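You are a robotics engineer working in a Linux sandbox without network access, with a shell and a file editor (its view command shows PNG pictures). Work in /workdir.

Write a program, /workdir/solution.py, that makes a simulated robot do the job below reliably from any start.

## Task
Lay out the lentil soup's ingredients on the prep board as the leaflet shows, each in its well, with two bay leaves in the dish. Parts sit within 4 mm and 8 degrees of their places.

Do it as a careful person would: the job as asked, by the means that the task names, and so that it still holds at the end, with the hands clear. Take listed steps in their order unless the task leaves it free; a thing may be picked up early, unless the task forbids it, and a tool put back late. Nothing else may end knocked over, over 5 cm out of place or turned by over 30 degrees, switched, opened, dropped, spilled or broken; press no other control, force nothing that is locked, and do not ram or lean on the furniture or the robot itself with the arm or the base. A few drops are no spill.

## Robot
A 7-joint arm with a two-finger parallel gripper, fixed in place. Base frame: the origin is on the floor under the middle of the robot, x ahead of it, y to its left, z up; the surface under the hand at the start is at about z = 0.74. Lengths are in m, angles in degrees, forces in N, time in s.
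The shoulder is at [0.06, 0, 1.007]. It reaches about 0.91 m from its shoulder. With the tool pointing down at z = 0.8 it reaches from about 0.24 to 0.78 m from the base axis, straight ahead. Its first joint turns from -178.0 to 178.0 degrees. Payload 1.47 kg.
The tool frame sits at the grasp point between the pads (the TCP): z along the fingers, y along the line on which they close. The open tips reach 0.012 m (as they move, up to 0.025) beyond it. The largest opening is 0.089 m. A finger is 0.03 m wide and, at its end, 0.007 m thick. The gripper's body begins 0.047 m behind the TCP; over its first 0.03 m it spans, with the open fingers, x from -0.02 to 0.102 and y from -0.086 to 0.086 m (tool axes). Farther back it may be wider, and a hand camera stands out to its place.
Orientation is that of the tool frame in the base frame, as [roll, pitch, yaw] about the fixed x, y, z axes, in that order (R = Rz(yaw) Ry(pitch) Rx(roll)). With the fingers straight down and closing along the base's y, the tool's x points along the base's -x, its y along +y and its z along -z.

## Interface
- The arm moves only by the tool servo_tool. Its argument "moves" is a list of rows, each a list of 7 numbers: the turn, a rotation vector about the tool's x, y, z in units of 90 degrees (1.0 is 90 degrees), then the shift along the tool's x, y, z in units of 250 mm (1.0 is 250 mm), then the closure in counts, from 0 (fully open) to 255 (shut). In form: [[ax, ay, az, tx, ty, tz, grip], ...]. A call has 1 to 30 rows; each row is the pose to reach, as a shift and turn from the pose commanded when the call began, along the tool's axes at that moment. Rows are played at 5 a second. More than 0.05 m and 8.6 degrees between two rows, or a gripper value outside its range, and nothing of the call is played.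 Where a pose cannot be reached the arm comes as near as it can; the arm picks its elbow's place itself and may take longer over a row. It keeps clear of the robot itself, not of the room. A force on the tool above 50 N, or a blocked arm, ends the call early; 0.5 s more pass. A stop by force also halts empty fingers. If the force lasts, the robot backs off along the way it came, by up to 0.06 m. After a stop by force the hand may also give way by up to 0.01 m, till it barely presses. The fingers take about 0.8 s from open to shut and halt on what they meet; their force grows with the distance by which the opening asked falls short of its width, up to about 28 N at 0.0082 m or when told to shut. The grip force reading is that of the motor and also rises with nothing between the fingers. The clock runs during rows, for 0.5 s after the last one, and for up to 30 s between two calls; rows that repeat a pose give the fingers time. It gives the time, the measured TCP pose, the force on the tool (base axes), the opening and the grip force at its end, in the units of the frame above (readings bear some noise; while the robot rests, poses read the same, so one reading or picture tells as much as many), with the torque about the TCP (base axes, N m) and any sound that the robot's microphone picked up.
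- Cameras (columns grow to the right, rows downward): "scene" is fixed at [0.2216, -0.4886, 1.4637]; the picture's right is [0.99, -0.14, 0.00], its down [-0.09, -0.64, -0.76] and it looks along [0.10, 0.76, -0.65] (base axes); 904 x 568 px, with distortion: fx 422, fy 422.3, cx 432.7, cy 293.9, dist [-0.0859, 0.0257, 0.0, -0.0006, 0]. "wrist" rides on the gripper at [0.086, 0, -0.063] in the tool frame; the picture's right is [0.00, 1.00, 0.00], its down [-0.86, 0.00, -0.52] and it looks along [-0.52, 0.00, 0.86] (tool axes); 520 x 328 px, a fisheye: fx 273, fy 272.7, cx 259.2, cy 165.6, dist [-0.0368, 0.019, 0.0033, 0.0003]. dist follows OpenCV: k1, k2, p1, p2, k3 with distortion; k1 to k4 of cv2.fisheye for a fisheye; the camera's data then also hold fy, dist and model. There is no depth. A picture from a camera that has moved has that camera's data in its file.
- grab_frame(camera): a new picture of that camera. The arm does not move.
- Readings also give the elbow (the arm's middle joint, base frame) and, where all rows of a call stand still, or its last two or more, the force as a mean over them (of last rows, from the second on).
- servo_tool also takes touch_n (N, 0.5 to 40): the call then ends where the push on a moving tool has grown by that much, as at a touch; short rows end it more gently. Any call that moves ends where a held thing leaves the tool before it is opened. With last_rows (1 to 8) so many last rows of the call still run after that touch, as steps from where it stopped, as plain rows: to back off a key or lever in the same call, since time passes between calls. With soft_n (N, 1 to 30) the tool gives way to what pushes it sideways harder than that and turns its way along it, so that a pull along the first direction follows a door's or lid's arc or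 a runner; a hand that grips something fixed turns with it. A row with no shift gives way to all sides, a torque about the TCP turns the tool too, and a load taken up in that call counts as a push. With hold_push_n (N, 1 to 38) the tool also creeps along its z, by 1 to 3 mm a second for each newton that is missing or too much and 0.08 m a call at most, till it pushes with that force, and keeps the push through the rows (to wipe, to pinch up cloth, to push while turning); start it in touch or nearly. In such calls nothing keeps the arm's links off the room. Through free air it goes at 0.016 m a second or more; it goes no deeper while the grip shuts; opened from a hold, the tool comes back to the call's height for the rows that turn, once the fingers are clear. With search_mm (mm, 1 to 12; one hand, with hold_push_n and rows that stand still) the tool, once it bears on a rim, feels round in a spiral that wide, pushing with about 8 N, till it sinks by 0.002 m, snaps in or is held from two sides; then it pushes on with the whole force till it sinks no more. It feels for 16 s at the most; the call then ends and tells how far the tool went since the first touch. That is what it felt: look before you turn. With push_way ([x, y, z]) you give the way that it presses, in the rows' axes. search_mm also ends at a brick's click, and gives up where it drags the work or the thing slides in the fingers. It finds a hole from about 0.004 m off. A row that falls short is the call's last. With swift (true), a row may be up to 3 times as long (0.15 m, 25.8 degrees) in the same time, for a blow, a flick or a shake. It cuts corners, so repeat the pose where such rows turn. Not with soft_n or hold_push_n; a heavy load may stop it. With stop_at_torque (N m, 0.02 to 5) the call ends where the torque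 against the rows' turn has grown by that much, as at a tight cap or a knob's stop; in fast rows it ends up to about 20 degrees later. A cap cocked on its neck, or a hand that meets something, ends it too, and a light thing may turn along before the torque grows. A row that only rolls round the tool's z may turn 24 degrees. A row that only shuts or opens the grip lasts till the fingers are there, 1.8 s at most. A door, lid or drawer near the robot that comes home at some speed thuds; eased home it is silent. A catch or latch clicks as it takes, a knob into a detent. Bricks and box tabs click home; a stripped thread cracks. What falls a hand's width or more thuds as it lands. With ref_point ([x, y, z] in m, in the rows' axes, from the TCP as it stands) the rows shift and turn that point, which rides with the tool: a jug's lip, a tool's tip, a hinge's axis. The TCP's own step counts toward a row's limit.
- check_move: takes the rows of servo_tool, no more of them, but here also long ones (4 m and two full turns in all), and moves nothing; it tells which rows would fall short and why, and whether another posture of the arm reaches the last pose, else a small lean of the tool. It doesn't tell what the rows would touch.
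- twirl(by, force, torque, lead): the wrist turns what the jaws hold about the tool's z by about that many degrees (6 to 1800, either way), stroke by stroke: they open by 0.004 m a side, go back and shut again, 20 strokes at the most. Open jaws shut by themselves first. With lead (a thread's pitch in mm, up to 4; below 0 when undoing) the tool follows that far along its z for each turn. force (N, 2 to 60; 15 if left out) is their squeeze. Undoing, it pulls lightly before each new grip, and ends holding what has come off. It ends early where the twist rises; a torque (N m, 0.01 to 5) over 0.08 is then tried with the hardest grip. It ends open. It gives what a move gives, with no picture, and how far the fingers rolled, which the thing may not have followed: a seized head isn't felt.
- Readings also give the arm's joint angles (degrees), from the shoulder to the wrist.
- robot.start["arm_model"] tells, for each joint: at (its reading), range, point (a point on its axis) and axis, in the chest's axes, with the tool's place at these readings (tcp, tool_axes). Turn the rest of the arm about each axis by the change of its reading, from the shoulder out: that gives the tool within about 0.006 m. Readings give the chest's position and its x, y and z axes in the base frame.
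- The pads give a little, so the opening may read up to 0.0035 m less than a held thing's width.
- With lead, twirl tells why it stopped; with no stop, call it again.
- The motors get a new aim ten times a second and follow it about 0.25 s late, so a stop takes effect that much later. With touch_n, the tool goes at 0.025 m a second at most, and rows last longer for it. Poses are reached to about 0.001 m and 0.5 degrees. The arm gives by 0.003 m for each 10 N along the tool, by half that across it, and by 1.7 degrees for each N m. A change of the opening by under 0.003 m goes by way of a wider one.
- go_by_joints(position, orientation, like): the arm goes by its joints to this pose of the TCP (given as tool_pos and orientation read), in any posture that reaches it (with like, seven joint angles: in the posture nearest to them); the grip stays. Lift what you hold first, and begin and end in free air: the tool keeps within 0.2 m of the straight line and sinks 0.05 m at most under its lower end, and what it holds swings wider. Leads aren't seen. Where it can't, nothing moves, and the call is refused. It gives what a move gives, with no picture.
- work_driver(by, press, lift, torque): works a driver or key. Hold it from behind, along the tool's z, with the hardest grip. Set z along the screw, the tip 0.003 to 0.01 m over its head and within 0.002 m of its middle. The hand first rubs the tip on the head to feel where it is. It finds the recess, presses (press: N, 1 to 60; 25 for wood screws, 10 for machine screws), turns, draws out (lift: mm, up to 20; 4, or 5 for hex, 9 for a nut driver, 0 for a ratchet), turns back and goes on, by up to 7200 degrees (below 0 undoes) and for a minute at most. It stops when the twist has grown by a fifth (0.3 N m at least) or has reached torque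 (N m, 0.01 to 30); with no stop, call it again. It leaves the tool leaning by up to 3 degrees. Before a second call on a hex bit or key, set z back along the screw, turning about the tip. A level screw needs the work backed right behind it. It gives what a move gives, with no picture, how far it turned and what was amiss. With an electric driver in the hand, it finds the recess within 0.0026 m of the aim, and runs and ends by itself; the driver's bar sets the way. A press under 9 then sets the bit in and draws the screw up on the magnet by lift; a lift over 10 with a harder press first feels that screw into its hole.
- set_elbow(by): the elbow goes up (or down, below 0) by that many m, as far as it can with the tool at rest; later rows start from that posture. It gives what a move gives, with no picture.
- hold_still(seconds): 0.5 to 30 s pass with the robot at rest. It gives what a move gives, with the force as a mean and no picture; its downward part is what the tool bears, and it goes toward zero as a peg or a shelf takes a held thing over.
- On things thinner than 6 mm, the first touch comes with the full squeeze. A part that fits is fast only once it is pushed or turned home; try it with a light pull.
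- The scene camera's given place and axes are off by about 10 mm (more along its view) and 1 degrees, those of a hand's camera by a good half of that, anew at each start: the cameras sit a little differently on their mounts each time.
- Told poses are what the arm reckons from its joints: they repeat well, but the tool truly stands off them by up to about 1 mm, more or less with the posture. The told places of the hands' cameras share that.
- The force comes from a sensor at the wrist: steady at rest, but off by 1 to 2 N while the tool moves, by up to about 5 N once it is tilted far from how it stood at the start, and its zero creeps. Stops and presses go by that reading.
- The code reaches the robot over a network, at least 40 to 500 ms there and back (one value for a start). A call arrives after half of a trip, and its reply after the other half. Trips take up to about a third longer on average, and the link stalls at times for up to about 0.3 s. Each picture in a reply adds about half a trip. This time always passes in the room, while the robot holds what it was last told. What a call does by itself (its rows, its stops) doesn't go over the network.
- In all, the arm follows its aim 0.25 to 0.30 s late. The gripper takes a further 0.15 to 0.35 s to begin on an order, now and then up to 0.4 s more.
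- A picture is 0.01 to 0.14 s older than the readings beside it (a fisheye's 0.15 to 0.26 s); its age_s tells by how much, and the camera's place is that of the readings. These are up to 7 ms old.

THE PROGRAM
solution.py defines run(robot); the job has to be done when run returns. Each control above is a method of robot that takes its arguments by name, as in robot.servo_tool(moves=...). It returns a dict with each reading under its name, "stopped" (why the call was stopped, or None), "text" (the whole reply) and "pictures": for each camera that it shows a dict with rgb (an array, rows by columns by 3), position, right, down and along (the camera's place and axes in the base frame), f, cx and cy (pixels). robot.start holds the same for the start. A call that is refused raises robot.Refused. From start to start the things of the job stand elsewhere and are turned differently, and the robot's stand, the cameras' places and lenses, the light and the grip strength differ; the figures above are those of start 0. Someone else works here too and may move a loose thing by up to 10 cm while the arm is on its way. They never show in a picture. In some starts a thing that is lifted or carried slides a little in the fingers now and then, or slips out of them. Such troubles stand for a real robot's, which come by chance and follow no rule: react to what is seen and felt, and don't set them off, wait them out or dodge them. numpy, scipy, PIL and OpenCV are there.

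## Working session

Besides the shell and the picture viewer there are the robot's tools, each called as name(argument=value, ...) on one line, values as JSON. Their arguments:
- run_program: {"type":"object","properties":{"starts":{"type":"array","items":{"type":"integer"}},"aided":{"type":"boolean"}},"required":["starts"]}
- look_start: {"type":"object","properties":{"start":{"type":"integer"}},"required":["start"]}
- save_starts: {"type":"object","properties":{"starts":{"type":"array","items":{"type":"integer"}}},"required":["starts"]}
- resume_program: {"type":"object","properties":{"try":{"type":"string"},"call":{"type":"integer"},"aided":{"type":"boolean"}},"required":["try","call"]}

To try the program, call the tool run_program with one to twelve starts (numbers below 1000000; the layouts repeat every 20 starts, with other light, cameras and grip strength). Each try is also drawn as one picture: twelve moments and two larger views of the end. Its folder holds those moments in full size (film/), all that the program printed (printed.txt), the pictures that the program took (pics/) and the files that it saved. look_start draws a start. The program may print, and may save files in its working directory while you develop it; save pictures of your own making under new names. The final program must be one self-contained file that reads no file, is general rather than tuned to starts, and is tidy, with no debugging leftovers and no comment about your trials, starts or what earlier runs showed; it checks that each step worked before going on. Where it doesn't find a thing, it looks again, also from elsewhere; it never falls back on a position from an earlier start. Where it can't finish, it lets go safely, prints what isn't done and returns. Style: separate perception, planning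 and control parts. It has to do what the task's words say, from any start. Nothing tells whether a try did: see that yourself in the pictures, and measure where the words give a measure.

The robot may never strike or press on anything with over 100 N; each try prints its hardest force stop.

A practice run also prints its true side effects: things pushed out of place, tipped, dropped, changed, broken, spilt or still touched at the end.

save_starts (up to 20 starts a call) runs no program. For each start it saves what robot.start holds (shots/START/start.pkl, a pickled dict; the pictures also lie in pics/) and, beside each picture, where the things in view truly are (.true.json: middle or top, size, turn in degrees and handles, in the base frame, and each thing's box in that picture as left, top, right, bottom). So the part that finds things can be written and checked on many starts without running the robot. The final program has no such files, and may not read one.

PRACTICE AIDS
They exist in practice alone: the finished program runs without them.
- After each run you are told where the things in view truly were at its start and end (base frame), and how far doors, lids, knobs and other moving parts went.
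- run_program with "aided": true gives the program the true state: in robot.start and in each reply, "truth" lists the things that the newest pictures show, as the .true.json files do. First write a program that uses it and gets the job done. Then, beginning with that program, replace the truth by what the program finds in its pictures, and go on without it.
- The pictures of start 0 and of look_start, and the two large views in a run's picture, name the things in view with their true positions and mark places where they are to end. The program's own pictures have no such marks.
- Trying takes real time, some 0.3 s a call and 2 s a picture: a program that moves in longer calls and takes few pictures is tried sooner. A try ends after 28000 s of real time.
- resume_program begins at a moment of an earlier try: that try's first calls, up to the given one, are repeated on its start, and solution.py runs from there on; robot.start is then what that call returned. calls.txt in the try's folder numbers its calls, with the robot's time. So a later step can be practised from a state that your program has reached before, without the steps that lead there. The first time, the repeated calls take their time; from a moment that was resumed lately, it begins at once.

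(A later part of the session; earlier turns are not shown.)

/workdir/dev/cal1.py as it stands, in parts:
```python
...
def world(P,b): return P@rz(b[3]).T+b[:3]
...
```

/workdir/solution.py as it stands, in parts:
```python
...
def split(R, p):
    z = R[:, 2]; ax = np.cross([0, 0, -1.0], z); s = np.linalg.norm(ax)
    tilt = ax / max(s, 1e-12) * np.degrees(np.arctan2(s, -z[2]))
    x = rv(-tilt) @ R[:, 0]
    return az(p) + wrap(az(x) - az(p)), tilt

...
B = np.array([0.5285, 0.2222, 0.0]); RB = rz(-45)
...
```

View /workdir/v/a.png

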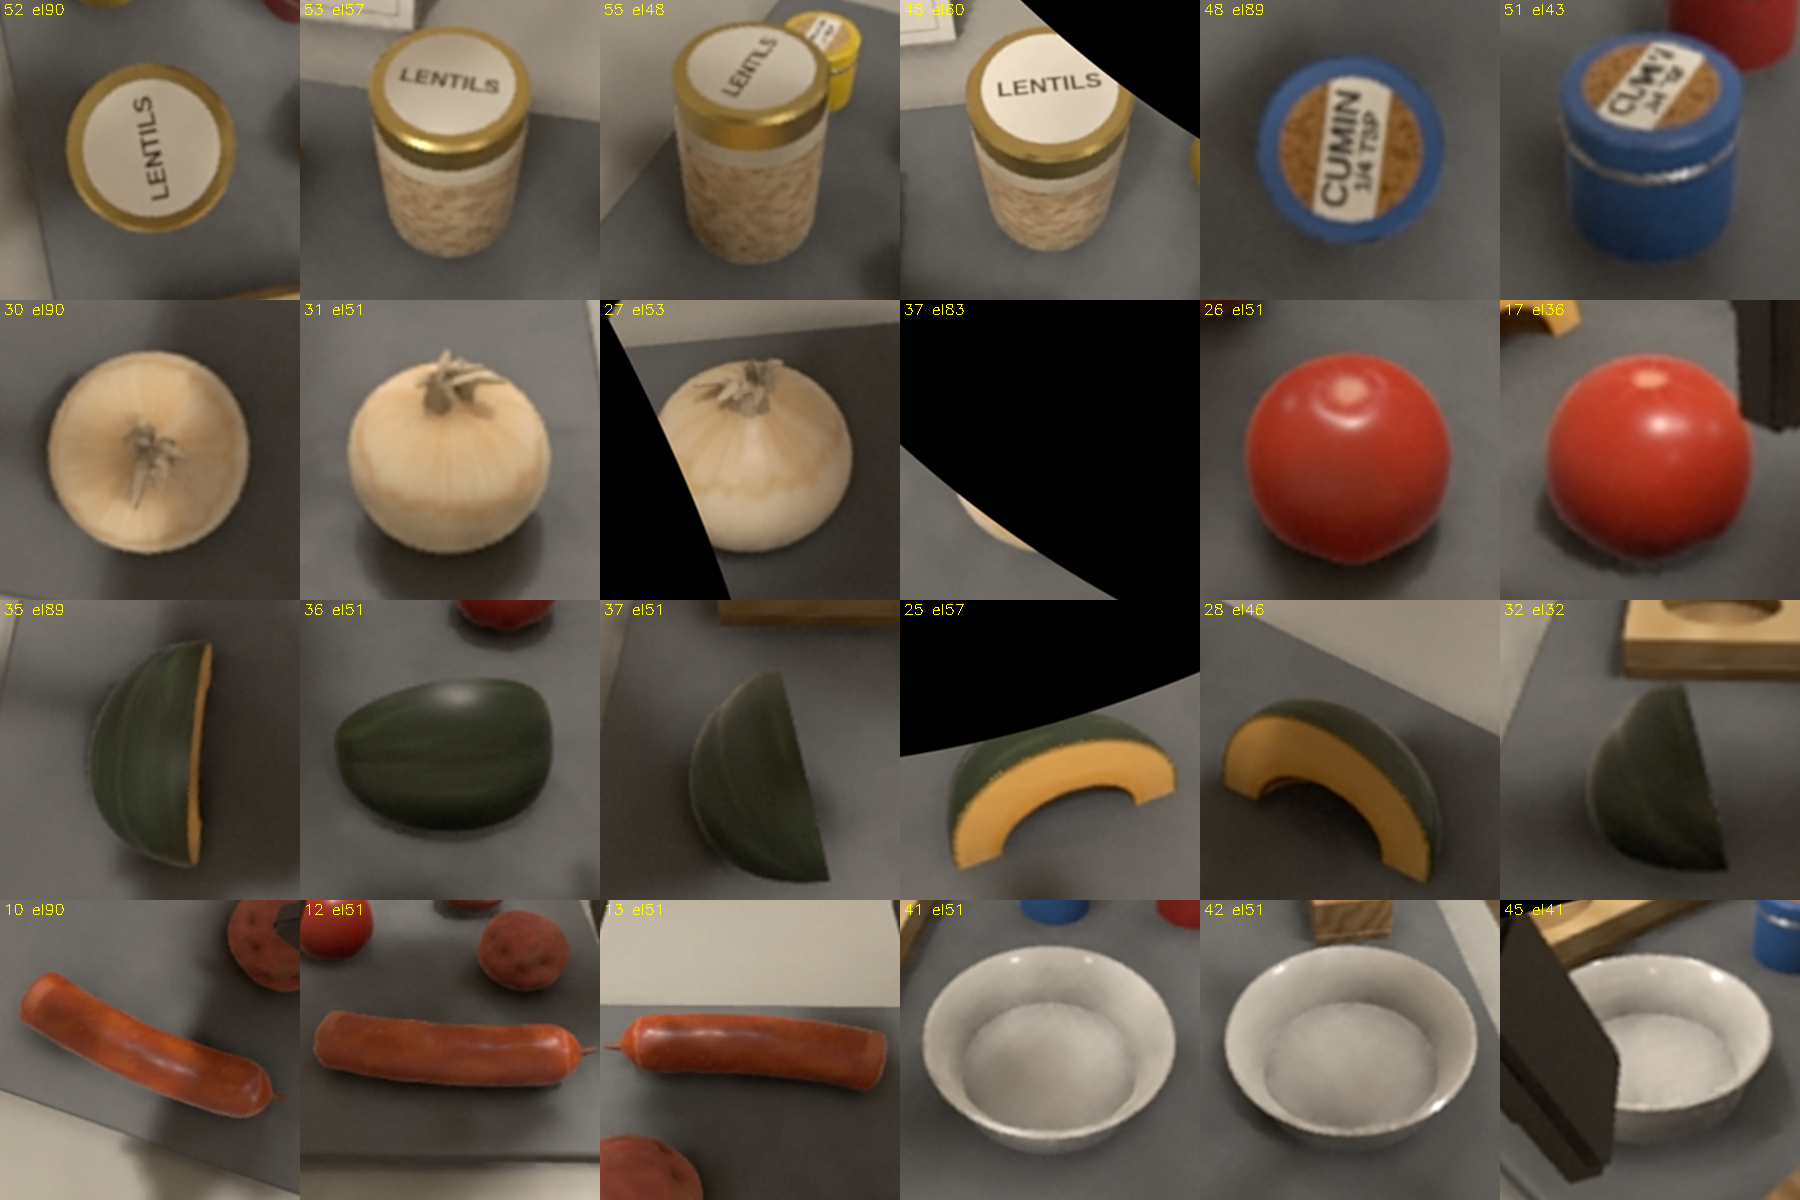

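```bash
cd /workdir/dev; cat > p0_geom.py <<'EOF'
import cv2
import numpy as np
from scipy.spatial.transform import Rotation

# =============================================================================
# Geometry.  Poses are 4 x 4 matrices; lengths are in m and angles in degrees.
# =============================================================================

MM = 0.001
EX, EY, EZ = np.eye(3)


def unit(v):
    return v / np.maximum(np.linalg.norm(v, axis=-1, keepdims=True), 1e-12)


def turn(vector):
    """The rotation matrix of a rotation vector."""
    return Rotation.from_rotvec(np.asarray(vector, float), degrees=True).as_matrix()


def turn_vector(matrix):
    return Rotation.from_matrix(matrix).as_rotvec(degrees=True)


def pose(position=(0, 0, 0), rotation=None, yaw=0.0):
    matrix = np.eye(4)
    matrix[:3, :3] = turn(EZ * yaw) if rotation is None else rotation
    matrix[:3, 3] = position
    return matrix


def inverse(matrix):
    return np.linalg.inv(matrix)


def apply(matrix, points):
    return np.asarray(points, float) @ matrix[:3, :3].T + matrix[:3, 3]


def shifted(matrix, shift):
    return pose(matrix[:3, 3] + shift, matrix[:3, :3])


def wrap(angle):
    return (angle + 180.0) % 360.0 - 180.0


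def bearing(v):
    return np.degrees(np.arctan2(v[..., 1], v[..., 0]))


def heading(angle):
    return np.array([np.cos(np.radians(angle)), np.sin(np.radians(angle)), 0.0])


def angle_between(a, b):
    return np.degrees(np.arccos(np.clip(np.sum(unit(a) * unit(b), -1), -1, 1)))


def gap(a, b):
    """How far two poses are apart: distance and angle."""
    return np.linalg.norm(a[:3, 3] - b[:3, 3]), np.linalg.norm(turn_vector(a[:3, :3].T @ b[:3, :3]))


FINGERS_DOWN = np.diag([1.0, -1.0, -1.0])


def hand_rotation(spin, lean=0.0, toward=0.0):
    """Fingers down, camera on the side of the bearing spin; then the fingers lean toward a bearing."""
    return turn(np.cross(heading(toward), EZ) * lean) @ turn(EZ * spin) @ FINGERS_DOWN


def wrist_roll(tools):
    """The roll of the wrist that tool poses ask for; 0 with the camera facing the arm's base from beyond."""
    x, z = tools[..., :3, 0], tools[..., :3, 2]
    level = x[..., :2] + z[..., :2] * (x[..., 2] / (1 - z[..., 2]))[..., None]
    return wrap(bearing(level) - bearing(tools[..., :2, 3]))


def blend(a, b, shares):
    """Tool poses from a to b, rolling the way that keeps the wrist off its stops."""
    ends = []
    for tool in (a, b):
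        z = tool[:3, 2]
        ends.append(np.r_[tool[:3, 3], unit(np.cross(-EZ, z)) * angle_between(-EZ, z),
                          bearing(tool[:3, 3]) + wrist_roll(tool)])
    states = ends[0] + np.outer(shares, ends[1] - ends[0])
    return np.array([pose(s[:3], turn(s[3:6]) @ turn(EZ * s[6]) @ FINGERS_DOWN) for s in states])


def path_steps(a, b, shift, angle):
    """Tool poses from a (left out) to b, no farther apart than this shift and angle."""
    probe = blend(a, b, np.linspace(0, 1, 9))
    distance, sweep = np.sum([gap(p, q) for p, q in zip(probe, probe[1:])], 0)
    count = int(np.ceil(max(1, distance / shift, sweep / angle)))
    return blend(a, b, np.arange(1, count + 1) / count)
EOF
cat > p3_plan.py <<'EOF'


# =============================================================================
# Planning: what the hand can reach, what it would touch, and how to hold a thing.
# =============================================================================

FULL_OPENING = 0.0888
FINGER_HALF_WIDTH = 0.015


def tip_reach(opening):
    """How far the fingertips stand beyond the TCP; the fingers swing on links of 55 mm."""
    return np.sqrt(0.055 ** 2 - (opening / 2 - 0.009) ** 2) - 0.030


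def hand_boxes(opening):
    """The hand as boxes (low corner, high corner) in the tool frame; the fingers come first."""
    tip, pad = tip_reach(opening), opening / 2
    boxes = []
    for half_width, thickness, near, far in ((0.015, 0.0075, 0.0, 0.018), (0.015, 0.014, 0.018, 0.038),
                                             (0.017, 0.026, 0.038, 0.052), (0.017, 0.036, 0.052, 0.070)):
        boxes.append(((-half_width, pad, tip - far), (half_width, pad + thickness, tip - near)))
        boxes.append(((-half_width, -pad - thickness, tip - far), (half_width, -pad, tip - near)))
    knuckle = min(pad + 0.049, 0.087)
    boxes += [((-0.008, -knuckle, -0.100), (0.008, knuckle, tip - 0.062)),
              ((-0.024, -0.054, -0.090), (0.024, 0.054, -0.047)),
              ((-0.042, -0.054, -0.290), (0.042, 0.054, -0.090)),
              ((-0.058, -0.020, -0.140), (-0.020, 0.020, -0.078)),
              ((0.068, -0.020, -0.095), (0.112, 0.020, -0.052))]
    return np.array(boxes)


def hand_points(opening):
    """Points on the edges and faces of the hand."""
    points = []
    for low, high in hand_boxes(opening):
        spacing = 0.016 if high[2] > -0.085 else 0.05
        axes = [np.linspace(a, b, int(np.ceil((b - a) / spacing)) + 1) for a, b in zip(low, high)]
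        grid = np.stack(np.meshgrid(*axes), -1).reshape(-1, 3)
        points.append(grid[np.any((grid == low) | (grid == high), axis=1)])
    return np.vstack(points)


class Block:
    """An obstacle: an upright prism with rounded corners, solid from its top down."""

    def __init__(self, frame, half, top, corner=0.0):
        self.into = inverse(frame)[:2]
        self.half, self.top, self.corner = np.array(half) - corner, top, corner

    def distance(self, points):
        q = np.abs(points @ self.into[:, :3].T + self.into[:, 3]) - self.half
        side = np.hypot(*np.maximum(q, 0).T).T + np.minimum(q.max(-1), 0) - self.corner
        over = points[..., 2] - self.top
        return np.hypot(np.maximum(side, 0), np.maximum(over, 0)) + np.minimum(np.maximum(side, over), 0)


class Slope:
    """An obstacle: all that lies behind a plane and under a height."""

    def __init__(self, point, normal, top):
        self.point, self.normal, self.top = point, normal, top

    def distance(self, points):
        return np.maximum((points - self.point) @ self.normal, points[..., 2] - self.top)


def clearance(tools, points, obstacles):
    """For each tool pose, the least distance of these points of the tool frame from the obstacles."""
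    placed = np.einsum("nij,kj->nki", tools[:, :3, :3], points) + tools[:, None, :3, 3]
    return np.min([o.distance(placed).min(1) for o in obstacles], axis=0)


class Reach:
    """The arm's reach, from the model of its joints."""

    def __init__(self, start):
        model = start["arm_model"]
        axes, origin = np.array(start["chest axes"]).T, np.array(start["chest position"])
        self.at, self.limits = np.array(model["at"]), np.array(model["range"])
        self.points = np.array(model["point"]) @ axes.T + origin
        self.axes = unit(np.array(model["axis"]) @ axes.T)
        self.tool = tool_pose(start)
        self.shoulder, elbow, wrist = self.points[[1, 3, 5]]
        self.length = np.linalg.norm(elbow - self.shoulder) + np.linalg.norm(wrist - elbow)
        offset = apply(inverse(self.tool), wrist)
        self.behind, self.aside = -offset[2], np.hypot(*offset[:2])

    def spare(self, tools):
        """By how much the arm could still stretch at these tool poses."""
        z = tools[..., :3, 2]
        arm = tools[..., :3, 3] - self.behind * z - self.shoulder
        along = np.sum(arm * z, -1)
        across = np.sqrt(np.maximum(np.sum(arm * arm, -1) - along ** 2, 0))
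        return self.length - np.hypot(along, across - self.aside)

    def strain(self, tools):
        """A cost that grows near the limits of the arm and is infinite beyond them."""
        spare, roll = self.spare(tools), np.abs(wrist_roll(tools))
        lean = angle_between(tools[..., :3, 2], -EZ)
        cost = np.maximum(0.035 - spare, 0) / 0.015 + np.maximum(roll - 115, 0) / 20 + (lean / 25) ** 2
        return np.where((spare > 0.008) & (roll < 158) & (lean < 62), cost, np.inf)

    def posture(self, tool):
        """Joint angles for a tool pose, with the elbow up and over the line to the tool."""
        joints = np.array([bearing(tool[:3, 3]), 10, 0, 100, 0, 70, -wrist_roll(tool)], float)
        for _ in range(60):
            chain, points, axes = np.eye(4), [], []
            for point, axis, angle in zip(self.points, self.axes, joints - self.at):
                points.append(apply(chain, point))
                axes.append(chain[:3, :3] @ axis)
                rotation = turn(axis * angle)
                chain = chain @ pose(point - rotation @ point, rotation)
            now = chain @ self.tool
            error = np.r_[tool[:3, 3] - now[:3, 3], 0.3 * np.radians(turn_vector(tool[:3, :3] @ now[:3, :3].T))]
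            jacobian = np.vstack([np.cross(axes, now[:3, 3] - points).T, 0.3 * np.transpose(axes)])
            jacobian[:, 2] = 0
            step = jacobian.T @ np.linalg.solve(jacobian @ jacobian.T + 1e-4 * np.eye(6), error)
            joints = np.clip(joints + np.clip(np.degrees(step), -20, 20), *self.limits.T)
        return joints


def tool_pose(reading):
    return pose(reading["tool_pos"], Rotation.from_euler("xyz", reading["orientation"], degrees=True).as_matrix())
EOF
cat > a1.py <<'EOF'

LOG = open('log.txt', 'w')
def log(*a): print(*a, file=LOG, flush=True)
def cnt(w): return float(np.clip(255 * (1 - w / 0.0888), 0, 255))
class Arm:
    def __init__(s, robot):
        s.r = robot; s.last = robot.start; s.g = 0; s.reach = Reach(robot.start)
    @property
    def tool(s): return tool_pose(s.last)
    def call(s, poses, **kw):
        base = inverse(s.tool); rows = []
        for T in poses:
            d = base @ T; rows.append([*map(float, turn_vector(d[:3, :3]) / 90), *map(float, d[:3, 3] / .25), s.g])
        s.last = o = s.r.servo_tool(moves=rows, **kw)
        extra = [l for l in o['text'].split('\n') if l.split(':')[0] not in ('clock', 'tool_pos', 'orientation', 'wrist_force', 'torque', 'gripper_width', 'grip_force', 'joint angles', 'elbow', 'chest position', 'chest axes', "joints allow a turn about the tool's z of")]
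        if extra and not kw: log('     !!', o['clock'], extra, o['stopped'], list(o.keys())[-8:])
        return o['stopped']
    def go(s, T, step=.04, **kw):
        P = list(path_steps(s.tool, T, step, 7.5))
        while P:
            part, P = P[:22], P[22:]
            st = s.call(part, **kw)
            if st: return st
        if gap(s.tool, T)[0] > .003: log('     short', gap(s.tool, T))
    def grip(s, w):
        s.g = cnt(w); s.call([s.tool] * 2)
KINDS = {'lentil jar': (.056, .086, .06, .045), 'tin': (.04, .038, .024, .0145), 'salad tomato': (.052, .043, .0215, .0145), 'pearl onion': (.05, .052, .02, .0135), 'baby potato': (.043, .04, .02, .0135),
         'sausage link': (.028, .028, .014, .010), 'squash quarter': (.038, .04, .02, .0135), 'herb dish': (.006, .029, 0, 0)}
def pinch(point, y, z, depth, w):
    return pose(point + z * (depth - tip_reach(w)), np.c_[np.cross(y, z), y, z])
def grips(name):
    w, h, hp, hmin = KINDS['tin' if name.endswith(' tin') else name]; out = []
    for a in (range(0, 360, 10) if name.split()[-1] in ('jar', 'tin', 'tomato', 'onion', 'dish') else (90, 270)):
        y = heading(a)
        if name == 'herb dish':
            z = turn(np.cross(y, EZ) * -18) @ -EZ; n = np.cross(z, np.cross(y, EZ)); n = unit(n) * np.sign(n @ y)
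            out += [pinch(y * .0405 + EZ * .016, s * n, z, 0, w) for s in (1, -1)]; continue
        for lam in range(-40, 41, 8):
            z = turn(y * lam) @ -EZ; c, s = np.cos(np.radians(lam)), abs(np.sin(np.radians(lam)))
            out.append(pinch(EZ * hp + (EY * .002 if 'saus' in name else 0), y, z, (hp - hmin - .015 * s) / c, w))
    return np.array(out), w
def run(robot):
    import pickle
    a = Arm(robot); R = a.reach; world = {}; pics = []
    def upd(tr, tag=''):
        for t in tr:
            same = [k for k in world if world[k]['name'] == t['name']]
            near = min(same, key=lambda k: np.linalg.norm(np.subtract(world[k]['centre'], t['centre'])), default=None)
            if near is None or (tag == 'init' and np.linalg.norm(np.subtract(world[near]['centre'], t['centre'])) > .005): near = t['name'] + str(len(same))
            elif near != cur[0] and (np.linalg.norm(np.subtract(world[near]['centre'], t['centre'])) > .003 or abs(wrap(t['yaw'] - world[near]['yaw'])) > 4): log('  MOVED', a.last['clock'], tag, near, world[near]['centre'], world[near]['yaw'], '->', t['centre'], t['yaw'], t['tilt'])
            world[near] = t
    cur = [None]
    def look(tag, pic=True):
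        if pic:
            f = robot.grab_frame(camera='wrist'); pics.append((tag, f['pictures']['wrist'], a.last['tool_pos'], a.last['orientation'], f['truth'], a.last['gripper_width'], cur[0]))
        old = world.get(cur[0])
        upd(f['truth'] if pic else a.last['truth'], tag)
        if cur[0]:
            t = world[cur[0]]
            log('   ', tag, a.last['clock'], 'w', a.last['gripper_width'], 'gf', a.last['grip_force'], 'obj', np.round(apply(inverse(B), t['centre']) * 1000, 1), round(wrap(t['yaw'] - byaw)), t['tilt'], 'inhand', np.round(apply(inverse(a.tool), t['centre']) * 1000, 1), '' if t is not old else 'UNSEEN')
    def P(k): t = world[k]; return pose([*t['centre'][:2], t['foot_top_z'][0] + (.002 if 'potato' in k else 0)], yaw=t['yaw'])
    def obstacles(skip):
        o = []
        for k, t in world.items():
            if k != skip and t['name'] not in ('slate board', 'recipe leaflet', 'prep board'):
                h = np.array(t['size'][:2]) / 2 if t['tilt'] < 30 else np.array([.012, .012]); o.append(Block(P(k), h, t['foot_top_z'][1], h.min()))
        o.append(Block(B @ pose([.39, -.115, 0]), (.042, .022), .778))
        o.append(Slope(apply(B, [0, .185, -.032]), B[:3, :3] @ np.array([0, -.866, .5]), 1.01))
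        return o
    upd(robot.start['truth'], 'init')
    b = world['prep board0']; byaw = b['yaw']; B = pose([*b['centre'][:2], .772], yaw=byaw)
    def view(u, v, d, spin):
        Rr = hand_rotation(byaw + spin, 31, byaw + spin); return pose(apply(B, [u, v, d]) - Rr @ np.array([.086, 0, -.063]), Rr)
    T = view(0, 0, .28, 90)
    a.last = robot.go_by_joints(position=list(T[:3, 3]), orientation=list(Rotation.from_matrix(T[:3, :3]).as_euler('xyz', degrees=True)), like=list(R.posture(T)))
    look('init')
    for v in ((-.32, 0, .25, 90), (-.05, 0, .27, 180), (.05, 0, .27, 0), (.31, 0, .26, 90)):
        a.go(view(*v)); look('init')
    def travel(T, pts, obs, margin):
        here = a.tool
        for z in np.arange(min(here[2, 3], T[2, 3]), 1.1, .005):
            A, C = shifted(here, EZ * max(0, z - here[2, 3])), shifted(T, EZ * max(0, z - T[2, 3]))
            if clearance(blend(A, C, np.linspace(0, 1, 30)), pts, obs).min() > margin: break
        for Q in (A, C, T):
            if gap(a.tool, Q)[0] > .002 or gap(a.tool, Q)[1] > 1:
                st = a.go(Q)
                if st: return st
    jobs = [('lentil jar0', -135, 82), ('coriander tin0', 100, 82), ('cumin tin0', 25, 82), ('oregano tin0', -50, 82), ('salad tomato0', -62, 0), ('pearl onion0', -135, 0), ('baby potato0', 8, 6), ('baby potato1', 78, 16),
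            ('squash quarter0', 27, -82), ('sausage link0', -100, -82), ('herb dish0', 127, -70), ('fresh bay leaf0', 127, -59), ('fresh bay leaf1', 127, -81)]
    floor = [Block(B, (.18, .125), .772), Block(B, (1, 1), .752)]
    for k, u, v in jobs:
      cur[0] = k; name = k[:-1]
      for attempt in range(3):
        log(k, 'attempt', attempt)
        if world[k]['tilt'] > 20 and 'leaf' not in k or 'leaf' in k and world[k]['tilt'] < 60: log('  fallen'); break
        goal = B @ pose([u * MM, v * MM, -.012]); ok = False
        for rep in range(3):
            start = P(k); obs = obstacles(k)
            if 'leaf' in k:
                w = .002; c = np.array(world[k]['centre']); Rr = hand_rotation(byaw + 90, 10, byaw + 60)
                pick = pose(c + EZ * .012 + B[:3, 0] * .001 - Rr[:, 2] * tip_reach(0), Rr)
                up = Rr.T @ EZ; up[1] = 0; up = unit(up)
                Rp = hand_rotation(byaw + 90, 45, byaw + 180) @ turn(EY * -np.degrees(np.arctan2(-up[0], -up[2])))
                place = pose(apply(goal, [-.027, 0, .006]) - Rp @ (-up * .042 + EZ * tip_reach(0)), Rp); break
            G, w = grips(name); picks = start @ G; pts = hand_points(w + .02)
            cl = clearance(picks, pts, obs); c1 = R.strain(picks) + R.strain(picks + np.outer([0, 0, .05, 0], [0, 0, 0, 1])) + np.maximum(.015 - cl, 0) / .003 + np.where(cl < .003, np.inf, 0)
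            yaws = np.arange(-180, 180, 10) if len(G) > 30 else [0]
            pl = np.array([goal @ pose(yaw=y) @ G for y in yaws]); c = c1[None] + R.strain(pl) + np.abs(yaws)[:, None] / 90
            idx = np.argsort(c, axis=None)[:1500]; idx = idx[np.isfinite(c.ravel()[idx])]
            if not len(idx): log('  no grip'); break
            pl = pl.reshape(-1, 4, 4)[idx]; cl2 = clearance(pl, hand_points(w + .01), obs); c = c.ravel()[idx] + np.maximum(.015 - cl2, 0) / .003 + np.where(cl2 < .003, 1e3, 0)
            j = np.argmin(c); gi = idx[j] % len(G); pick, place = picks[gi], pl[j]
            log('  plan cost %.1f clear %.3f %.3f lean %.0f roll %.0f %.0f yaw %d spare %.3f' % (c[j], cl[gi], cl2[j], angle_between(pick[:3, 2], -EZ), wrist_roll(pick), wrist_roll(place), yaws[idx[j] // len(G)], R.spare(pick)))
            a.g = cnt(w + .02)
            travel(shifted(pick, EZ * (.045 if 'jar' not in k else .06)), pts, obstacles(None) + floor, .015); look('hover')
            if gap(P(k), start)[0] < .002: break
        if 'leaf' in k:
            a.g = cnt(.022); travel(shifted(pick, EZ * .04), hand_points(.022), obstacles(None) + floor, .015); look('hover')
        a.go(pick, touch_n=4); look('down')
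        a.grip(0); look('shut')
        t = world[k]; hh = np.array(t['size']) / 2 if 'leaf' not in k else np.array([.008, .011, .03])
        held = apply(inverse(a.tool), apply(pose(t['centre'], yaw=t['yaw']), np.array([[x, y, z] for x in (-1, 0, 1) for y in (-1, 0, 1) for z in (-1, 1)]) * hh))
        over = shifted(place, EZ * (.022 if 'leaf' not in k else .035))
        st = a.go(shifted(a.tool, EZ * .035)); look('lift', False)
        if not st: st = travel(over, np.vstack([hand_points(w), held]), obs + floor, .009)
        look('over')
        if st or (a.last['gripper_width'] < w - .012):
            log('  LOST', st); a.go(shifted(a.tool, EZ * .06)); a.grip(.08); a.r.hold_still(seconds=2); look('lost'); f = robot.grab_frame(camera='scene'); upd(f['truth']); look('lost2', False); continue
        st = a.go(shifted(place, -EZ * .002 * ('leaf' not in k)), touch_n=3); log('    short by', round((a.tool[2, 3] - place[2, 3]) * 1000, 1), a.last['wrist_force']); look('touch', False)
        a.grip(w + .01 if 'leaf' not in k else .008)
        if 'leaf' in k or 'dish' in k: a.go(shifted(a.tool, -a.tool[:3, 2] * .025), step=.005)
        a.go(shifted(a.tool, EZ * .06)); look('left'); break
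      pickle.dump(pics, open('log.pkl', 'wb'))
    cur[0] = None; a.g = 0; a.go(view(0, 0, .25, 90)); look('end'); pickle.dump(pics, open('log.pkl', 'wb'))
EOF
cat p0_geom.py p3_plan.py a1.py > ../solution.py
```

```text
(no output)
```

run_program(starts=[0], aided=true)

```text
start 0: the program ran to its end; ended at 388 s after 245 calls; force stops 0; side effects: prep tomato broken; picture: runs/008_start0/film.png
truly, at the start (base frame, m): prep board middle [0.528, 0.222, 0.762], turned -45.0 degrees; sausage link middle [0.199, 0.452, 0.766], turned 41.0 degrees; squash quarter middle [0.415, 0.491, 0.772], turned -37.0 degrees; baby potato middle [0.219, 0.374, 0.772], turned 25.0 degrees; baby potato middle [0.293, 0.334, 0.772], turned 60.0 degrees; pearl onion middle [0.323, 0.568, 0.778], turned -25.0 degrees; salad tomato middle [0.323, 0.434, 0.774], turned -45.0 degrees; lentil jar middle [0.786, 0.119, 0.795], turned -45.0 degrees; oregano tin middle [0.829, -0.036, 0.771], turned -45.0 degrees; cumin tin middle [0.712, 0.059, 0.771], turned -45.0 degrees; coriander tin middle [0.853, 0.059, 0.771], turned -45.0 degrees; herb dish middle [0.643, -0.034, 0.766], turned -45.0 degrees; fresh bay leaf middle [0.708, -0.121, 0.787], turned -50.0 degrees; fresh bay leaf middle [0.736, -0.15, 0.787], turned -50.0 degrees; slate board middle [0.528, 0.222, 0.759], turned -45.0 degrees
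truly, at the end (base frame, m): prep board middle [0.528, 0.222, 0.762], turned -45.0 degrees; sausage link middle [0.401, 0.236, 0.774], turned -45.0 degrees; squash quarter middle [0.489, 0.144, 0.78], turned -45.0 degrees; baby potato middle [0.595, 0.179, 0.78], turned -45.0 degrees; baby potato middle [0.293, 0.334, 0.772], turned 60.0 degrees; pearl onion middle [0.432, 0.318, 0.786], turned -45.0 degrees; salad tomato middle [0.48, 0.269, 0.782], turned -54.0 degrees; lentil jar middle [0.491, 0.376, 0.803], turned -45.0 degrees; oregano tin middle [0.551, 0.316, 0.779], turned -85.0 degrees; cumin tin middle [0.604, 0.263, 0.779], turned -45.0 degrees; coriander tin middle [0.656, 0.209, 0.779], turned -45.0 degrees; herb dish middle [0.568, 0.082, 0.774], turned -43.0 degrees; fresh bay leaf middle [0.573, 0.091, 0.766], turned -50.0 degrees; fresh bay leaf middle [0.558, 0.077, 0.766], turned -50.0 degrees; slate board middle [0.528, 0.222, 0.759], turned -45.0 degrees; paprika tin middle [0.772, 0.013, 0.771], turned -45.0 degrees
```

```bash
cd /workdir; cut -c1-250 $(ls -d runs/* | tail -1)/log.txt | grep -v -e ' down ' -e ' lift ' -e ' touch '
```

```text
lentil jar0 attempt 0
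  plan cost 1.2 clear 0.030 0.059 lean 16 roll 16 -12 yaw 0 spare 0.054
    hover 28.2 w 0.076 gf 0.0 obj [255.3 109.6  23. ] 0 0 inhand [-21.6   1.3  84.3] 
     !! 34.8 ['mean force: [-0.23, 0.33, -0.07]'] None ['grip_force', 'joint angles', 'elbow', "joints allow a turn about the tool's z of", 'chest position', 'chest axes', 'truth', 'pictures']
    shut 34.8 w 0.0551 gf 28.0 obj [255.3 109.6  23. ] 0 0 inhand [-4.6 -0.3 26.7] 
     short (np.float64(0.00417731971484109), np.float64(0.41771660023450663))
     short (np.float64(0.003713190441264361), np.float64(0.4472134138609993))
    over 41.9 w 0.0551 gf 28.0 obj [-135.8   82.    52. ] 0 0 inhand [-4.8  0.2 27. ] 
    short by -0.0 [0.0, 0.2, -2.0]
     !! 46.1 ['mean force: [-0.02, 0.15, -0.54]'] None ['grip_force', 'joint angles', 'elbow', "joints allow a turn about the tool's z of", 'chest position', 'chest axes', 'truth', 'pictures']
    left 47.4 w 0.0655 gf 0.1 obj [-135.1   82.7   31. ] 0 0 inhand [-19.5  -1.2  84.4] 
coriander tin0 attempt 0
  plan cost 3.3 clear 0.021 0.085 lean 24 roll 1 -13 yaw 0 spare 0.031
    hover 53.4 w 0.0597 gf 0.1 obj [345.1 114.6  -1. ] 0 0 inhand [-20.4   0.6  65.5] 
     !! 58.8 ['mean force: [-0.01, 0.54, -0.25]'] None ['grip_force', 'joint angles', 'elbow', "joints allow a turn about the tool's z of", 'chest position', 'chest axes', 'truth', 'pictures']
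    shut 58.8 w 0.04 gf 27.8 obj [345.1 114.6  -1. ] 0 0 inhand [-2.6  0.1 24.9] 
     short (np.float64(0.0030473742953615536), np.float64(0.47554351331483424))
    over 63.9 w 0.04 gf 27.7 obj [99.7 84.1 28. ] 0 0 inhand [-1.9 -0.2 25.1] 
    short by 0.2 [0.2, 0.6, 0.5]
     !! 67.9 ['mean force: [0.06, 0.49, 0.01]'] None ['grip_force', 'joint angles', 'elbow', "joints allow a turn about the tool's z of", 'chest position', 'chest axes', 'truth', 'pictures']
    left 69.2 w 0.0496 gf 0.0 obj [99.7 81.3  7. ] 0 0 inhand [-26.2  -0.4  78.5] 
cumin tin0 attempt 0
  plan cost 0.0 clear 0.023 0.029 lean 0 roll -20 -38 yaw 0 spare 0.069
    hover 74.1 w 0.0603 gf 0.1 obj [245.4  14.8  -1. ] 0 0 inhand [-0.2 -1.1 63.7] 
     !! 80.1 ['mean force: [-0.17, -0.12, 0.3]'] None ['grip_force', 'joint angles', 'elbow', "joints allow a turn about the tool's z of", 'chest position', 'chest axes', 'truth', 'pictures']
    shut 80.1 w 0.0397 gf 27.7 obj [245.4  14.8  -1. ] 0 0 inhand [ 0.5  0.5 19.5] 
    over 88.5 w 0.0397 gf 27.0 obj [24.  83.4 30. ] 0 0 inhand [ 0.3  0.  19.6] 
    short by -0.2 [0.0, -0.1, 0.8]
     !! 92.8 ['mean force: [-0.01, -0.04, 0.3]'] None ['grip_force', 'joint angles', 'elbow', "joints allow a turn about the tool's z of", 'chest position', 'chest axes', 'truth', 'pictures']
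    left 94.1 w 0.0505 gf 0.1 obj [24.7 82.7  7. ] 0 0 inhand [ 0.9 -1.1 78.6] 
oregano tin0 attempt 0
  plan cost 3.1 clear 0.021 0.015 lean 16 roll -3 -75 yaw -40 spare 0.025
    hover 99.5 w 0.0603 gf 0.1 obj [395.3  30.4  -1. ] 0 0 inhand [-13.8   0.9  67.4] 
     !! 106.3 ['mean force: [0.02, 0.3, 0.08]'] None ['grip_force', 'joint angles', 'elbow', "joints allow a turn about the tool's z of", 'chest position', 'chest axes', 'truth', 'pictures']
    shut 106.3 w 0.0397 gf 27.5 obj [395.3  29.   -1. ] 0 0 inhand [-2.1 -0.2 22.6] 
    over 115.9 w 0.0397 gf 27.5 obj [-50.9  80.6  30. ] -40 0 inhand [-1.3  0.7 23.1] 
    short by -0.5 [-0.1, -0.1, 0.7]
     !! 120.2 ['mean force: [-0.14, 0.24, 0.08]'] None ['grip_force', 'joint angles', 'elbow', "joints allow a turn about the tool's z of", 'chest position', 'chest axes', 'truth', 'pictures']
    left 121.4 w 0.0505 gf 0.1 obj [-50.2  82.7   7. ] -40 0 inhand [-18.3  -0.8  80.7] 
salad tomato0 attempt 0
  plan cost 0.0 clear 0.025 0.018 lean 0 roll 72 96 yaw 0 spare 0.216
    hover 132.7 w 0.0725 gf 0.0 obj [-294.9    4.9    2. ] 0 0 inhand [-0.6 -0.3 60.3] 
     !! 138.8 ['mean force: [-0.35, -0.41, 2.47]'] None ['grip_force', 'joint angles', 'elbow', "joints allow a turn about the tool's z of", 'chest position', 'chest axes', 'truth', 'pictures']
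    shut 138.8 w 0.0383 gf 22.7 obj [-294.9    4.9    2. ] 1 0 inhand [ 0.7 -0.3 16.7] 
     short (np.float64(0.003471310991541942), np.float64(0.5656848505559082))
    over 145.1 w 0.0351 gf 23.2 obj [-62.2   0.   29. ] 0 0 inhand [ 0.9 -0.3 18.1] 
  LOST None
     !! 148.9 ['mean force: [-0.01, -0.09, 0.09]'] None ['grip_force', 'joint angles', 'elbow', "joints allow a turn about the tool's z of", 'chest position', 'chest axes', 'truth', 'pictures']
    lost 148.9 w 0.0795 gf 0.0 obj [-62.9  -6.4  10. ] -5 0 inhand [ 0.3 -6.8 96.7] 
    lost2 148.9 w 0.0795 gf 0.0 obj [-62.9  -6.4  10. ] -5 0 inhand [ 0.3 -6.8 96.7] 
salad tomato0 attempt 1
  plan cost 0.0 clear 0.020 0.016 lean 0 roll -109 -104 yaw 0 spare 0.229
    hover 161.5 w 0.0725 gf 0.2 obj [-62.9  -6.4  10. ] -5 0 inhand [ 0.4  0.1 59.7] 
     !! 167.7 ['mean force: [-0.36, -0.17, 1.59]'] None ['grip_force', 'joint angles', 'elbow', "joints allow a turn about the tool's z of", 'chest position', 'chest axes', 'truth', 'pictures']
    shut 167.7 w 0.0345 gf 24.3 obj [-62.2  -5.7  10. ] -5 0 inhand [ 0.4 -0.3 15.3] 
    over 170.3 w 0.0345 gf 22.9 obj [-62.2   0.   31. ] -1 1 inhand [-0.5  0.5 15.4] 
  LOST None
     !! 174.1 ['mean force: [-0.09, -0.02, 0.09]', 'heard: thud'] None ['joint angles', 'elbow', "joints allow a turn about the tool's z of", 'chest position', 'chest axes', 'heard', 'truth', 'pictures']
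    lost 174.1 w 0.0795 gf 0.1 obj [-67.2  -0.7  10. ] -9 0 inhand [-4.5  3.1 96.9] 
    lost2 174.1 w 0.0795 gf 0.1 obj [-67.2  -0.7  10. ] -9 0 inhand [-4.5  3.1 96.9] 
salad tomato0 attempt 2
  plan cost 0.0 clear 0.015 0.016 lean 0 roll -113 -104 yaw 0 spare 0.225
    hover 181.1 w 0.0716 gf 0.0 obj [-67.2  -0.7  10. ] -9 0 inhand [ 0.7  0.2 59.7] 
     !! 187.5 ['mean force: [-0.14, 0.01, 0.62]'] None ['grip_force', 'joint angles', 'elbow', "joints allow a turn about the tool's z of", 'chest position', 'chest axes', 'truth', 'pictures']
    shut 187.5 w 0.0331 gf 24.3 obj [-67.2  -2.1  10. ] -10 0 inhand [ 0.9  0.5 15.4] 
    over 190.3 w 0.0331 gf 24.1 obj [-61.5   0.7  31. ] 0 1 inhand [-0.6 -0.9 15. ] 
  LOST None
     !! 194.1 ['mean force: [-0.05, -0.01, 0.1]'] None ['grip_force', 'joint angles', 'elbow', "joints allow a turn about the tool's z of", 'chest position', 'chest axes', 'truth', 'pictures']
    lost 194.1 w 0.08 gf 0.1 obj [-67.2  -0.7  10. ] -9 0 inhand [-4.2  3.1 96.7] 
    lost2 194.1 w 0.08 gf 0.1 obj [-67.2  -0.7  10. ] -9 0 inhand [-4.2  3.1 96.7] 
pearl onion0 attempt 0
  plan cost 1.7 clear 0.034 0.011 lean 8 roll -46 -41 yaw 0 spare 0.121
    hover 204.2 w 0.0699 gf 0.0 obj [-389.6   99.7    6. ] 20 0 inhand [-4.3 -1.  56.2] 
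     !! 209.6 ['mean force: [-0.08, 0.22, 0.26]'] None ['grip_force', 'joint angles', 'elbow', "joints allow a turn about the tool's z of", 'chest position', 'chest axes', 'truth', 'pictures']
    shut 209.6 w 0.0496 gf 27.7 obj [-389.6   99.7    6. ] 20 0 inhand [ 0.4  0.3 13.3] 
    over 215.7 w 0.0496 gf 27.6 obj [-134.4   -0.    35. ] 0 0 inhand [ 0.7 -0.  13.2] 
    short by 1.1 [0.0, 0.4, 0.8]
     !! 219.8 ['mean force: [0.04, 0.26, 0.26]'] None ['grip_force', 'joint angles', 'elbow', "joints allow a turn about the tool's z of", 'chest position', 'chest axes', 'truth', 'pictures']
    left 221.1 w 0.06 gf 0.1 obj [-135.8   -0.    14. ] 0 0 inhand [-7.7 -0.2 72.3] 
baby potato0 attempt 0
  plan cost 1.0 clear 0.013 0.015 lean 8 roll -34 -67 yaw 0 spare 0.288
    hover 223.7 w 0.0629 gf 0.1 obj [-326. -111.    0.] 70 5 inhand [ 6.2  1.  63.8] 
     !! 229.7 ['mean force: [-0.36, -0.62, 2.21]'] None ['grip_force', 'joint angles', 'elbow', "joints allow a turn about the tool's z of", 'chest position', 'chest axes', 'truth', 'pictures']
    shut 229.7 w 0.0423 gf 28.1 obj [-325.3 -111.7    0. ] 70 5 inhand [-1.   0.4 19.4] 
  MOVED 237.4 over baby potato1 [0.293, 0.334, 0.772] 60.0 -> [0.537, 0.221, 0.801] -44.0 5
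    over 237.4 w 0.0423 gf 28.4 obj [-245.4  -87.     0. ] 105 5 inhand [-246.9   92.2   84.3] 
    short by 0.1 [0.3, -0.2, 0.7]
     !! 242.4 ['mean force: [0.09, -0.15, 0.47]'] None ['grip_force', 'joint angles', 'elbow', "joints allow a turn about the tool's z of", 'chest position', 'chest axes', 'truth', 'pictures']
    left 243.7 w 0.0531 gf 0.1 obj [-245.4  -87.     0. ] 105 5 inhand [-240.2   94.   122. ] 
baby potato1 attempt 0
  plan cost 4.2 clear 0.015 0.011 lean 24 roll -68 -62 yaw 0 spare 0.225
    hover 247.1 w 0.0632 gf 0.2 obj [7.8 6.4 8. ] 0 5 inhand [-17.9   0.8  65.2] 
     !! 252.6 ['mean force: [-0.19, 0.69, -0.02]'] None ['grip_force', 'joint angles', 'elbow', "joints allow a turn about the tool's z of", 'chest position', 'chest axes', 'truth', 'pictures']
    shut 252.6 w 0.0415 gf 27.3 obj [7.8 6.4 8. ] 0 5 inhand [ 0.2 -0.  23. ] 
    over 255.6 w 0.0415 gf 27.8 obj [78.5 16.3 30. ] 0 5 inhand [-0.2 -0.1 23.1] 
    short by 0.1 [0.2, 0.8, 0.5]
     !! 260.0 ['mean force: [-0.06, 0.66, 0.27]'] None ['grip_force', 'joint angles', 'elbow', "joints allow a turn about the tool's z of", 'chest position', 'chest axes', 'truth', 'pictures']
    left 261.2 w 0.0536 gf 0.1 obj [77.8 17.   8. ] 0 5 inhand [-24.3  -1.3  77.9] 
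squash quarter0 attempt 0
  plan cost 0.2 clear 0.042 0.037 lean 0 roll 93 118 yaw 0 spare 0.118
    hover 271.8 w 0.0577 gf 0.1 obj [-270.1  110.3    0. ] 8 0 inhand [-0.4 -1.  63.5] 
     !! 277.1 ['mean force: [-0.05, 0.06, 0.41]'] None ['grip_force', 'joint angles', 'elbow', "joints allow a turn about the tool's z of", 'chest position', 'chest axes', 'truth', 'pictures']
    shut 277.1 w 0.0371 gf 27.7 obj [-270.1  108.9    0. ] 8 0 inhand [ 0.  -0.8 17.2] 
    over 284.3 w 0.0371 gf 27.9 obj [ 26.9 -82.   31. ] 0 0 inhand [ 0.6 -0.7 17.2] 
    short by -0.6 [0.0, -0.1, 0.6]
     !! 288.6 ['mean force: [0.07, 0.03, 0.45]'] None ['grip_force', 'joint angles', 'elbow', "joints allow a turn about the tool's z of", 'chest position', 'chest axes', 'truth', 'pictures']
    left 289.8 w 0.0484 gf 0.0 obj [ 27.6 -82.7   8. ] 0 0 inhand [-1.1 -0.4 76.9] 
sausage link0 attempt 0
  plan cost 0.9 clear 0.065 0.012 lean 0 roll -25 -76 yaw 0 spare 0.250
    hover 294.6 w 0.0484 gf 0.0 obj [-395.3  -70.    -6. ] 86 0 inhand [-0.9  1.7 66.8] 
     !! 300.9 ['mean force: [-0.32, -0.2, 1.67]'] None ['grip_force', 'joint angles', 'elbow', "joints allow a turn about the tool's z of", 'chest position', 'chest axes', 'truth', 'pictures']
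    shut 300.9 w 0.0261 gf 27.9 obj [-396.   -69.3   -6. ] 86 2 inhand [ 0.2  2.4 21.3] 
    over 308.1 w 0.0261 gf 27.9 obj [-99.7 -82.7  23. ] 0 2 inhand [ 0.1  2.9 21.7] 
    short by 2.5 [-0.2, 0.0, 1.0]
     !! 312.2 ['mean force: [-0.03, -0.01, 0.55]'] None ['grip_force', 'joint angles', 'elbow', "joints allow a turn about the tool's z of", 'chest position', 'chest axes', 'truth', 'pictures']
    left 313.5 w 0.0383 gf 0.1 obj [-99.7 -79.9   2. ] 0 11 inhand [ 0.6 -0.8 83.6] 
herb dish0 attempt 0
  plan cost 1.6 clear 0.088 0.017 lean 18 roll -81 -94 yaw 0 spare 0.260
    hover 317.9 w 0.0264 gf 0.1 obj [262.3 -99.7  -6. ] 0 0 inhand [ -1.  -24.1  81.3] 
     !! 323.3 ['mean force: [0.3, 0.51, 0.29]'] None ['grip_force', 'joint angles', 'elbow', "joints allow a turn about the tool's z of", 'chest position', 'chest axes', 'truth', 'pictures']
    shut 323.3 w 0.0061 gf 27.0 obj [260.9 -99.7  -5. ] 2 0 inhand [  0.  -37.4  38.1] 
    over 327.5 w 0.0061 gf 27.8 obj [127.3 -70.7  24. ] 2 1 inhand [ -0.5 -37.6  38.7] 
    short by 0.0 [0.2, 0.3, 0.2]
     !! 331.8 ['mean force: [-0.26, 0.52, 1.87]'] None ['grip_force', 'joint angles', 'elbow', "joints allow a turn about the tool's z of", 'chest position', 'chest axes', 'truth', 'pictures']
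    left 335.9 w 0.0159 gf 0.0 obj [127.3 -70.7   2. ] 2 0 inhand [  1.8 -18.7 121.4] 
fresh bay leaf0 attempt 0
    hover 340.8 w 0.022 gf 0.1 obj [ 369.8 -115.3   15. ] -6 77 inhand [-6.4 -5.2 74.5] 
     !! 346.5 ['mean force: [-1.26, 1.23, 0.99]'] None ['grip_force', 'joint angles', 'elbow', "joints allow a turn about the tool's z of", 'chest position', 'chest axes', 'truth', 'pictures']
    shut 346.5 w 0.002 gf 23.9 obj [ 368.4 -115.3   16. ] -44 88 inhand [-2.2 -1.2 35.1] 
    over 353.2 w 0.002 gf 23.9 obj [120.9 -60.1  51. ] -2 42 inhand [-2.8 -1.3 35.4] 
    short by 1.1 [-0.1, -0.3, 0.8]
     !! 358.6 ['mean force: [0.07, -0.37, 0.83]'] None ['grip_force', 'joint angles', 'elbow', "joints allow a turn about the tool's z of", 'chest position', 'chest axes', 'truth', 'pictures']
    left 361.7 w 0.0081 gf 0.1 obj [124.5 -60.8  -6. ] -5 3 inhand [-10.9  60.7 115.1] 
fresh bay leaf1 attempt 0
    hover 364.5 w 0.022 gf 0.0 obj [ 410.1 -116.    15. ] -6 77 inhand [-9.8 -5.1 75.6] 
     !! 369.6 ['mean force: [-2.85, 2.23, 1.79]'] None ['grip_force', 'joint angles', 'elbow', "joints allow a turn about the tool's z of", 'chest position', 'chest axes', 'truth', 'pictures']
    shut 369.6 w 0.002 gf 24.1 obj [ 408.  -115.3   16. ] -34 88 inhand [-1.  -1.9 35.3] 
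     short (np.float64(0.0032155870381627844), np.float64(0.6082761779114717))
  MOVED 376.1 over fresh bay leaf0 [0.573, 0.091, 0.766] -50.0 -> [0.557, 0.08, 0.823] -47.0 42
    over 376.1 w 0.002 gf 24.6 obj [ 411.5 -116.    49. ] -134 91 inhand [  -5.   207.  -171.1] UNSEEN
    short by -0.6 [0.1, -0.4, 1.1]
     !! 380.6 ['mean force: [0.06, -0.41, 1.09]'] None ['grip_force', 'joint angles', 'elbow', "joints allow a turn about the tool's z of", 'chest position', 'chest axes', 'truth', 'pictures']
  MOVED 384.5 left fresh bay leaf0 [0.557, 0.079, 0.788] -47.0 -> [0.573, 0.091, 0.766] -50.0 3
  MOVED 384.5 left fresh bay leaf0 [0.573, 0.091, 0.766] -50.0 -> [0.558, 0.077, 0.766] -50.0 3
    left 384.5 w 0.0081 gf 0.0 obj [ 411.5 -116.    49. ] -134 91 inhand [  -7.9  222.5 -130.2] UNSEEN
  MOVED 387.3 end fresh bay leaf0 [0.558, 0.077, 0.766] -50.0 -> [0.573, 0.091, 0.766] -50.0 3
  MOVED 387.3 end fresh bay leaf0 [0.573, 0.091, 0.766] -50.0 -> [0.558, 0.077, 0.766] -50.0 3
```

```bash
cd /workdir/dev; python3 - <<'EOF'
s=open('a1.py').read()
s=s.replace("'sausage link': (.028, .028, .014, .010)","'sausage link': (.028, .028, .014, .0122)")
s=s.replace("""        for t in tr:
            same =""","""        seen = {}
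        for t in tr:
            n = t['name']; mates = [x for x in tr if x['name'] == n]
            if n in ('baby potato', 'fresh bay leaf') and tag != 'init':
                ks = [n + '0', n + '1']
                if len(mates) == 2: k = ks[[x is t for x in mates].index(True)]
                else:
                    k = min(ks, key=lambda k: np.linalg.norm(np.subtract(world[k]['centre'], t['centre'])))
                    if np.linalg.norm(np.subtract(world[k]['centre'], t['centre'])) > .003 and cur[0] in ks: k = cur[0]
                if k != cur[0] and np.linalg.norm(np.subtract(world[k]['centre'], t['centre'])) > .003: log('  MOVED', a.last['clock'], tag, k, world[k]['centre'], world[k]['yaw'], '->', t['centre'], t['yaw'], t['tilt'])
                world[k] = t; continue
            same =""")
s=s.replace("if extra and not kw:","extra = [e for e in extra if not e.startswith('mean force') and 'as much as was asked' not in e]\n        if extra:")
s=s.replace(", o['stopped'], list(o.keys())[-8:])",")")
s=s.replace("""        a.grip(0); look('shut')""","""        if 'tomato' in k:
            for ww in (.0505, .0492, .048):
                a.grip(ww); log('    squeeze', ww, a.last['gripper_width'], a.last['grip_force'])
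                if a.last['grip_force'] > 3: break
        else: a.grip(0)
        look('shut', False)""")
s=s.replace("a.go(pick, touch_n=4); look('down')","a.go(pick, step=.015); look('down', 'leaf' in k or k[-1] == '1' or 'tomato' in k)")
s=s.replace("st = a.go(shifted(place, -EZ * .002","a.go(shifted(place, EZ * (.015 if 'leaf' not in k else .01)), step=.01); st = a.go(shifted(place, -EZ * .002")
s=s.replace("for rep in range(3):","for rep in range(3):").replace("for v in ((-.32, 0, .25, 90), (-.05, 0, .27, 180), (.05, 0, .27, 0), (.31, 0, .26, 90)):","for v in ((-.05, 0, .27, 180), (-.32, 0, .25, 90), (.05, 0, .27, 0), (.31, 0, .26, 90)):")
s=s.replace("if 'leaf' in k or 'dish' in k: a.go","look('open', False)\n        if 'leaf' in k or 'dish' in k: a.go")
s=s.replace("    cur[0] = None; a.g = 0; a.go(view(0, 0, .25, 90)); look('end');","    cur[0] = None; a.g = 0; a.go(view(0, 0, .25, 90)); look('end')\n    for t in pics[-1][4]: log('END', t['name'], np.round(apply(inverse(B), t['centre']) * 1000, 1), round(wrap(t['yaw'] - byaw)), t['tilt'])\n   ")
open('a1.py','w').write(s)
EOF
tail -4 a1.py; cat p0_geom.py p3_plan.py a1.py > ../solution.py; python3 -m py_compile ../solution.py
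```

```text
      pickle.dump(pics, open('log.pkl', 'wb'))
    cur[0] = None; a.g = 0; a.go(view(0, 0, .25, 90)); look('end')
    for t in pics[-1][4]: log('END', t['name'], np.round(apply(inverse(B), t['centre']) * 1000, 1), round(wrap(t['yaw'] - byaw)), t['tilt'])
    pickle.dump(pics, open('log.pkl', 'wb'))
```

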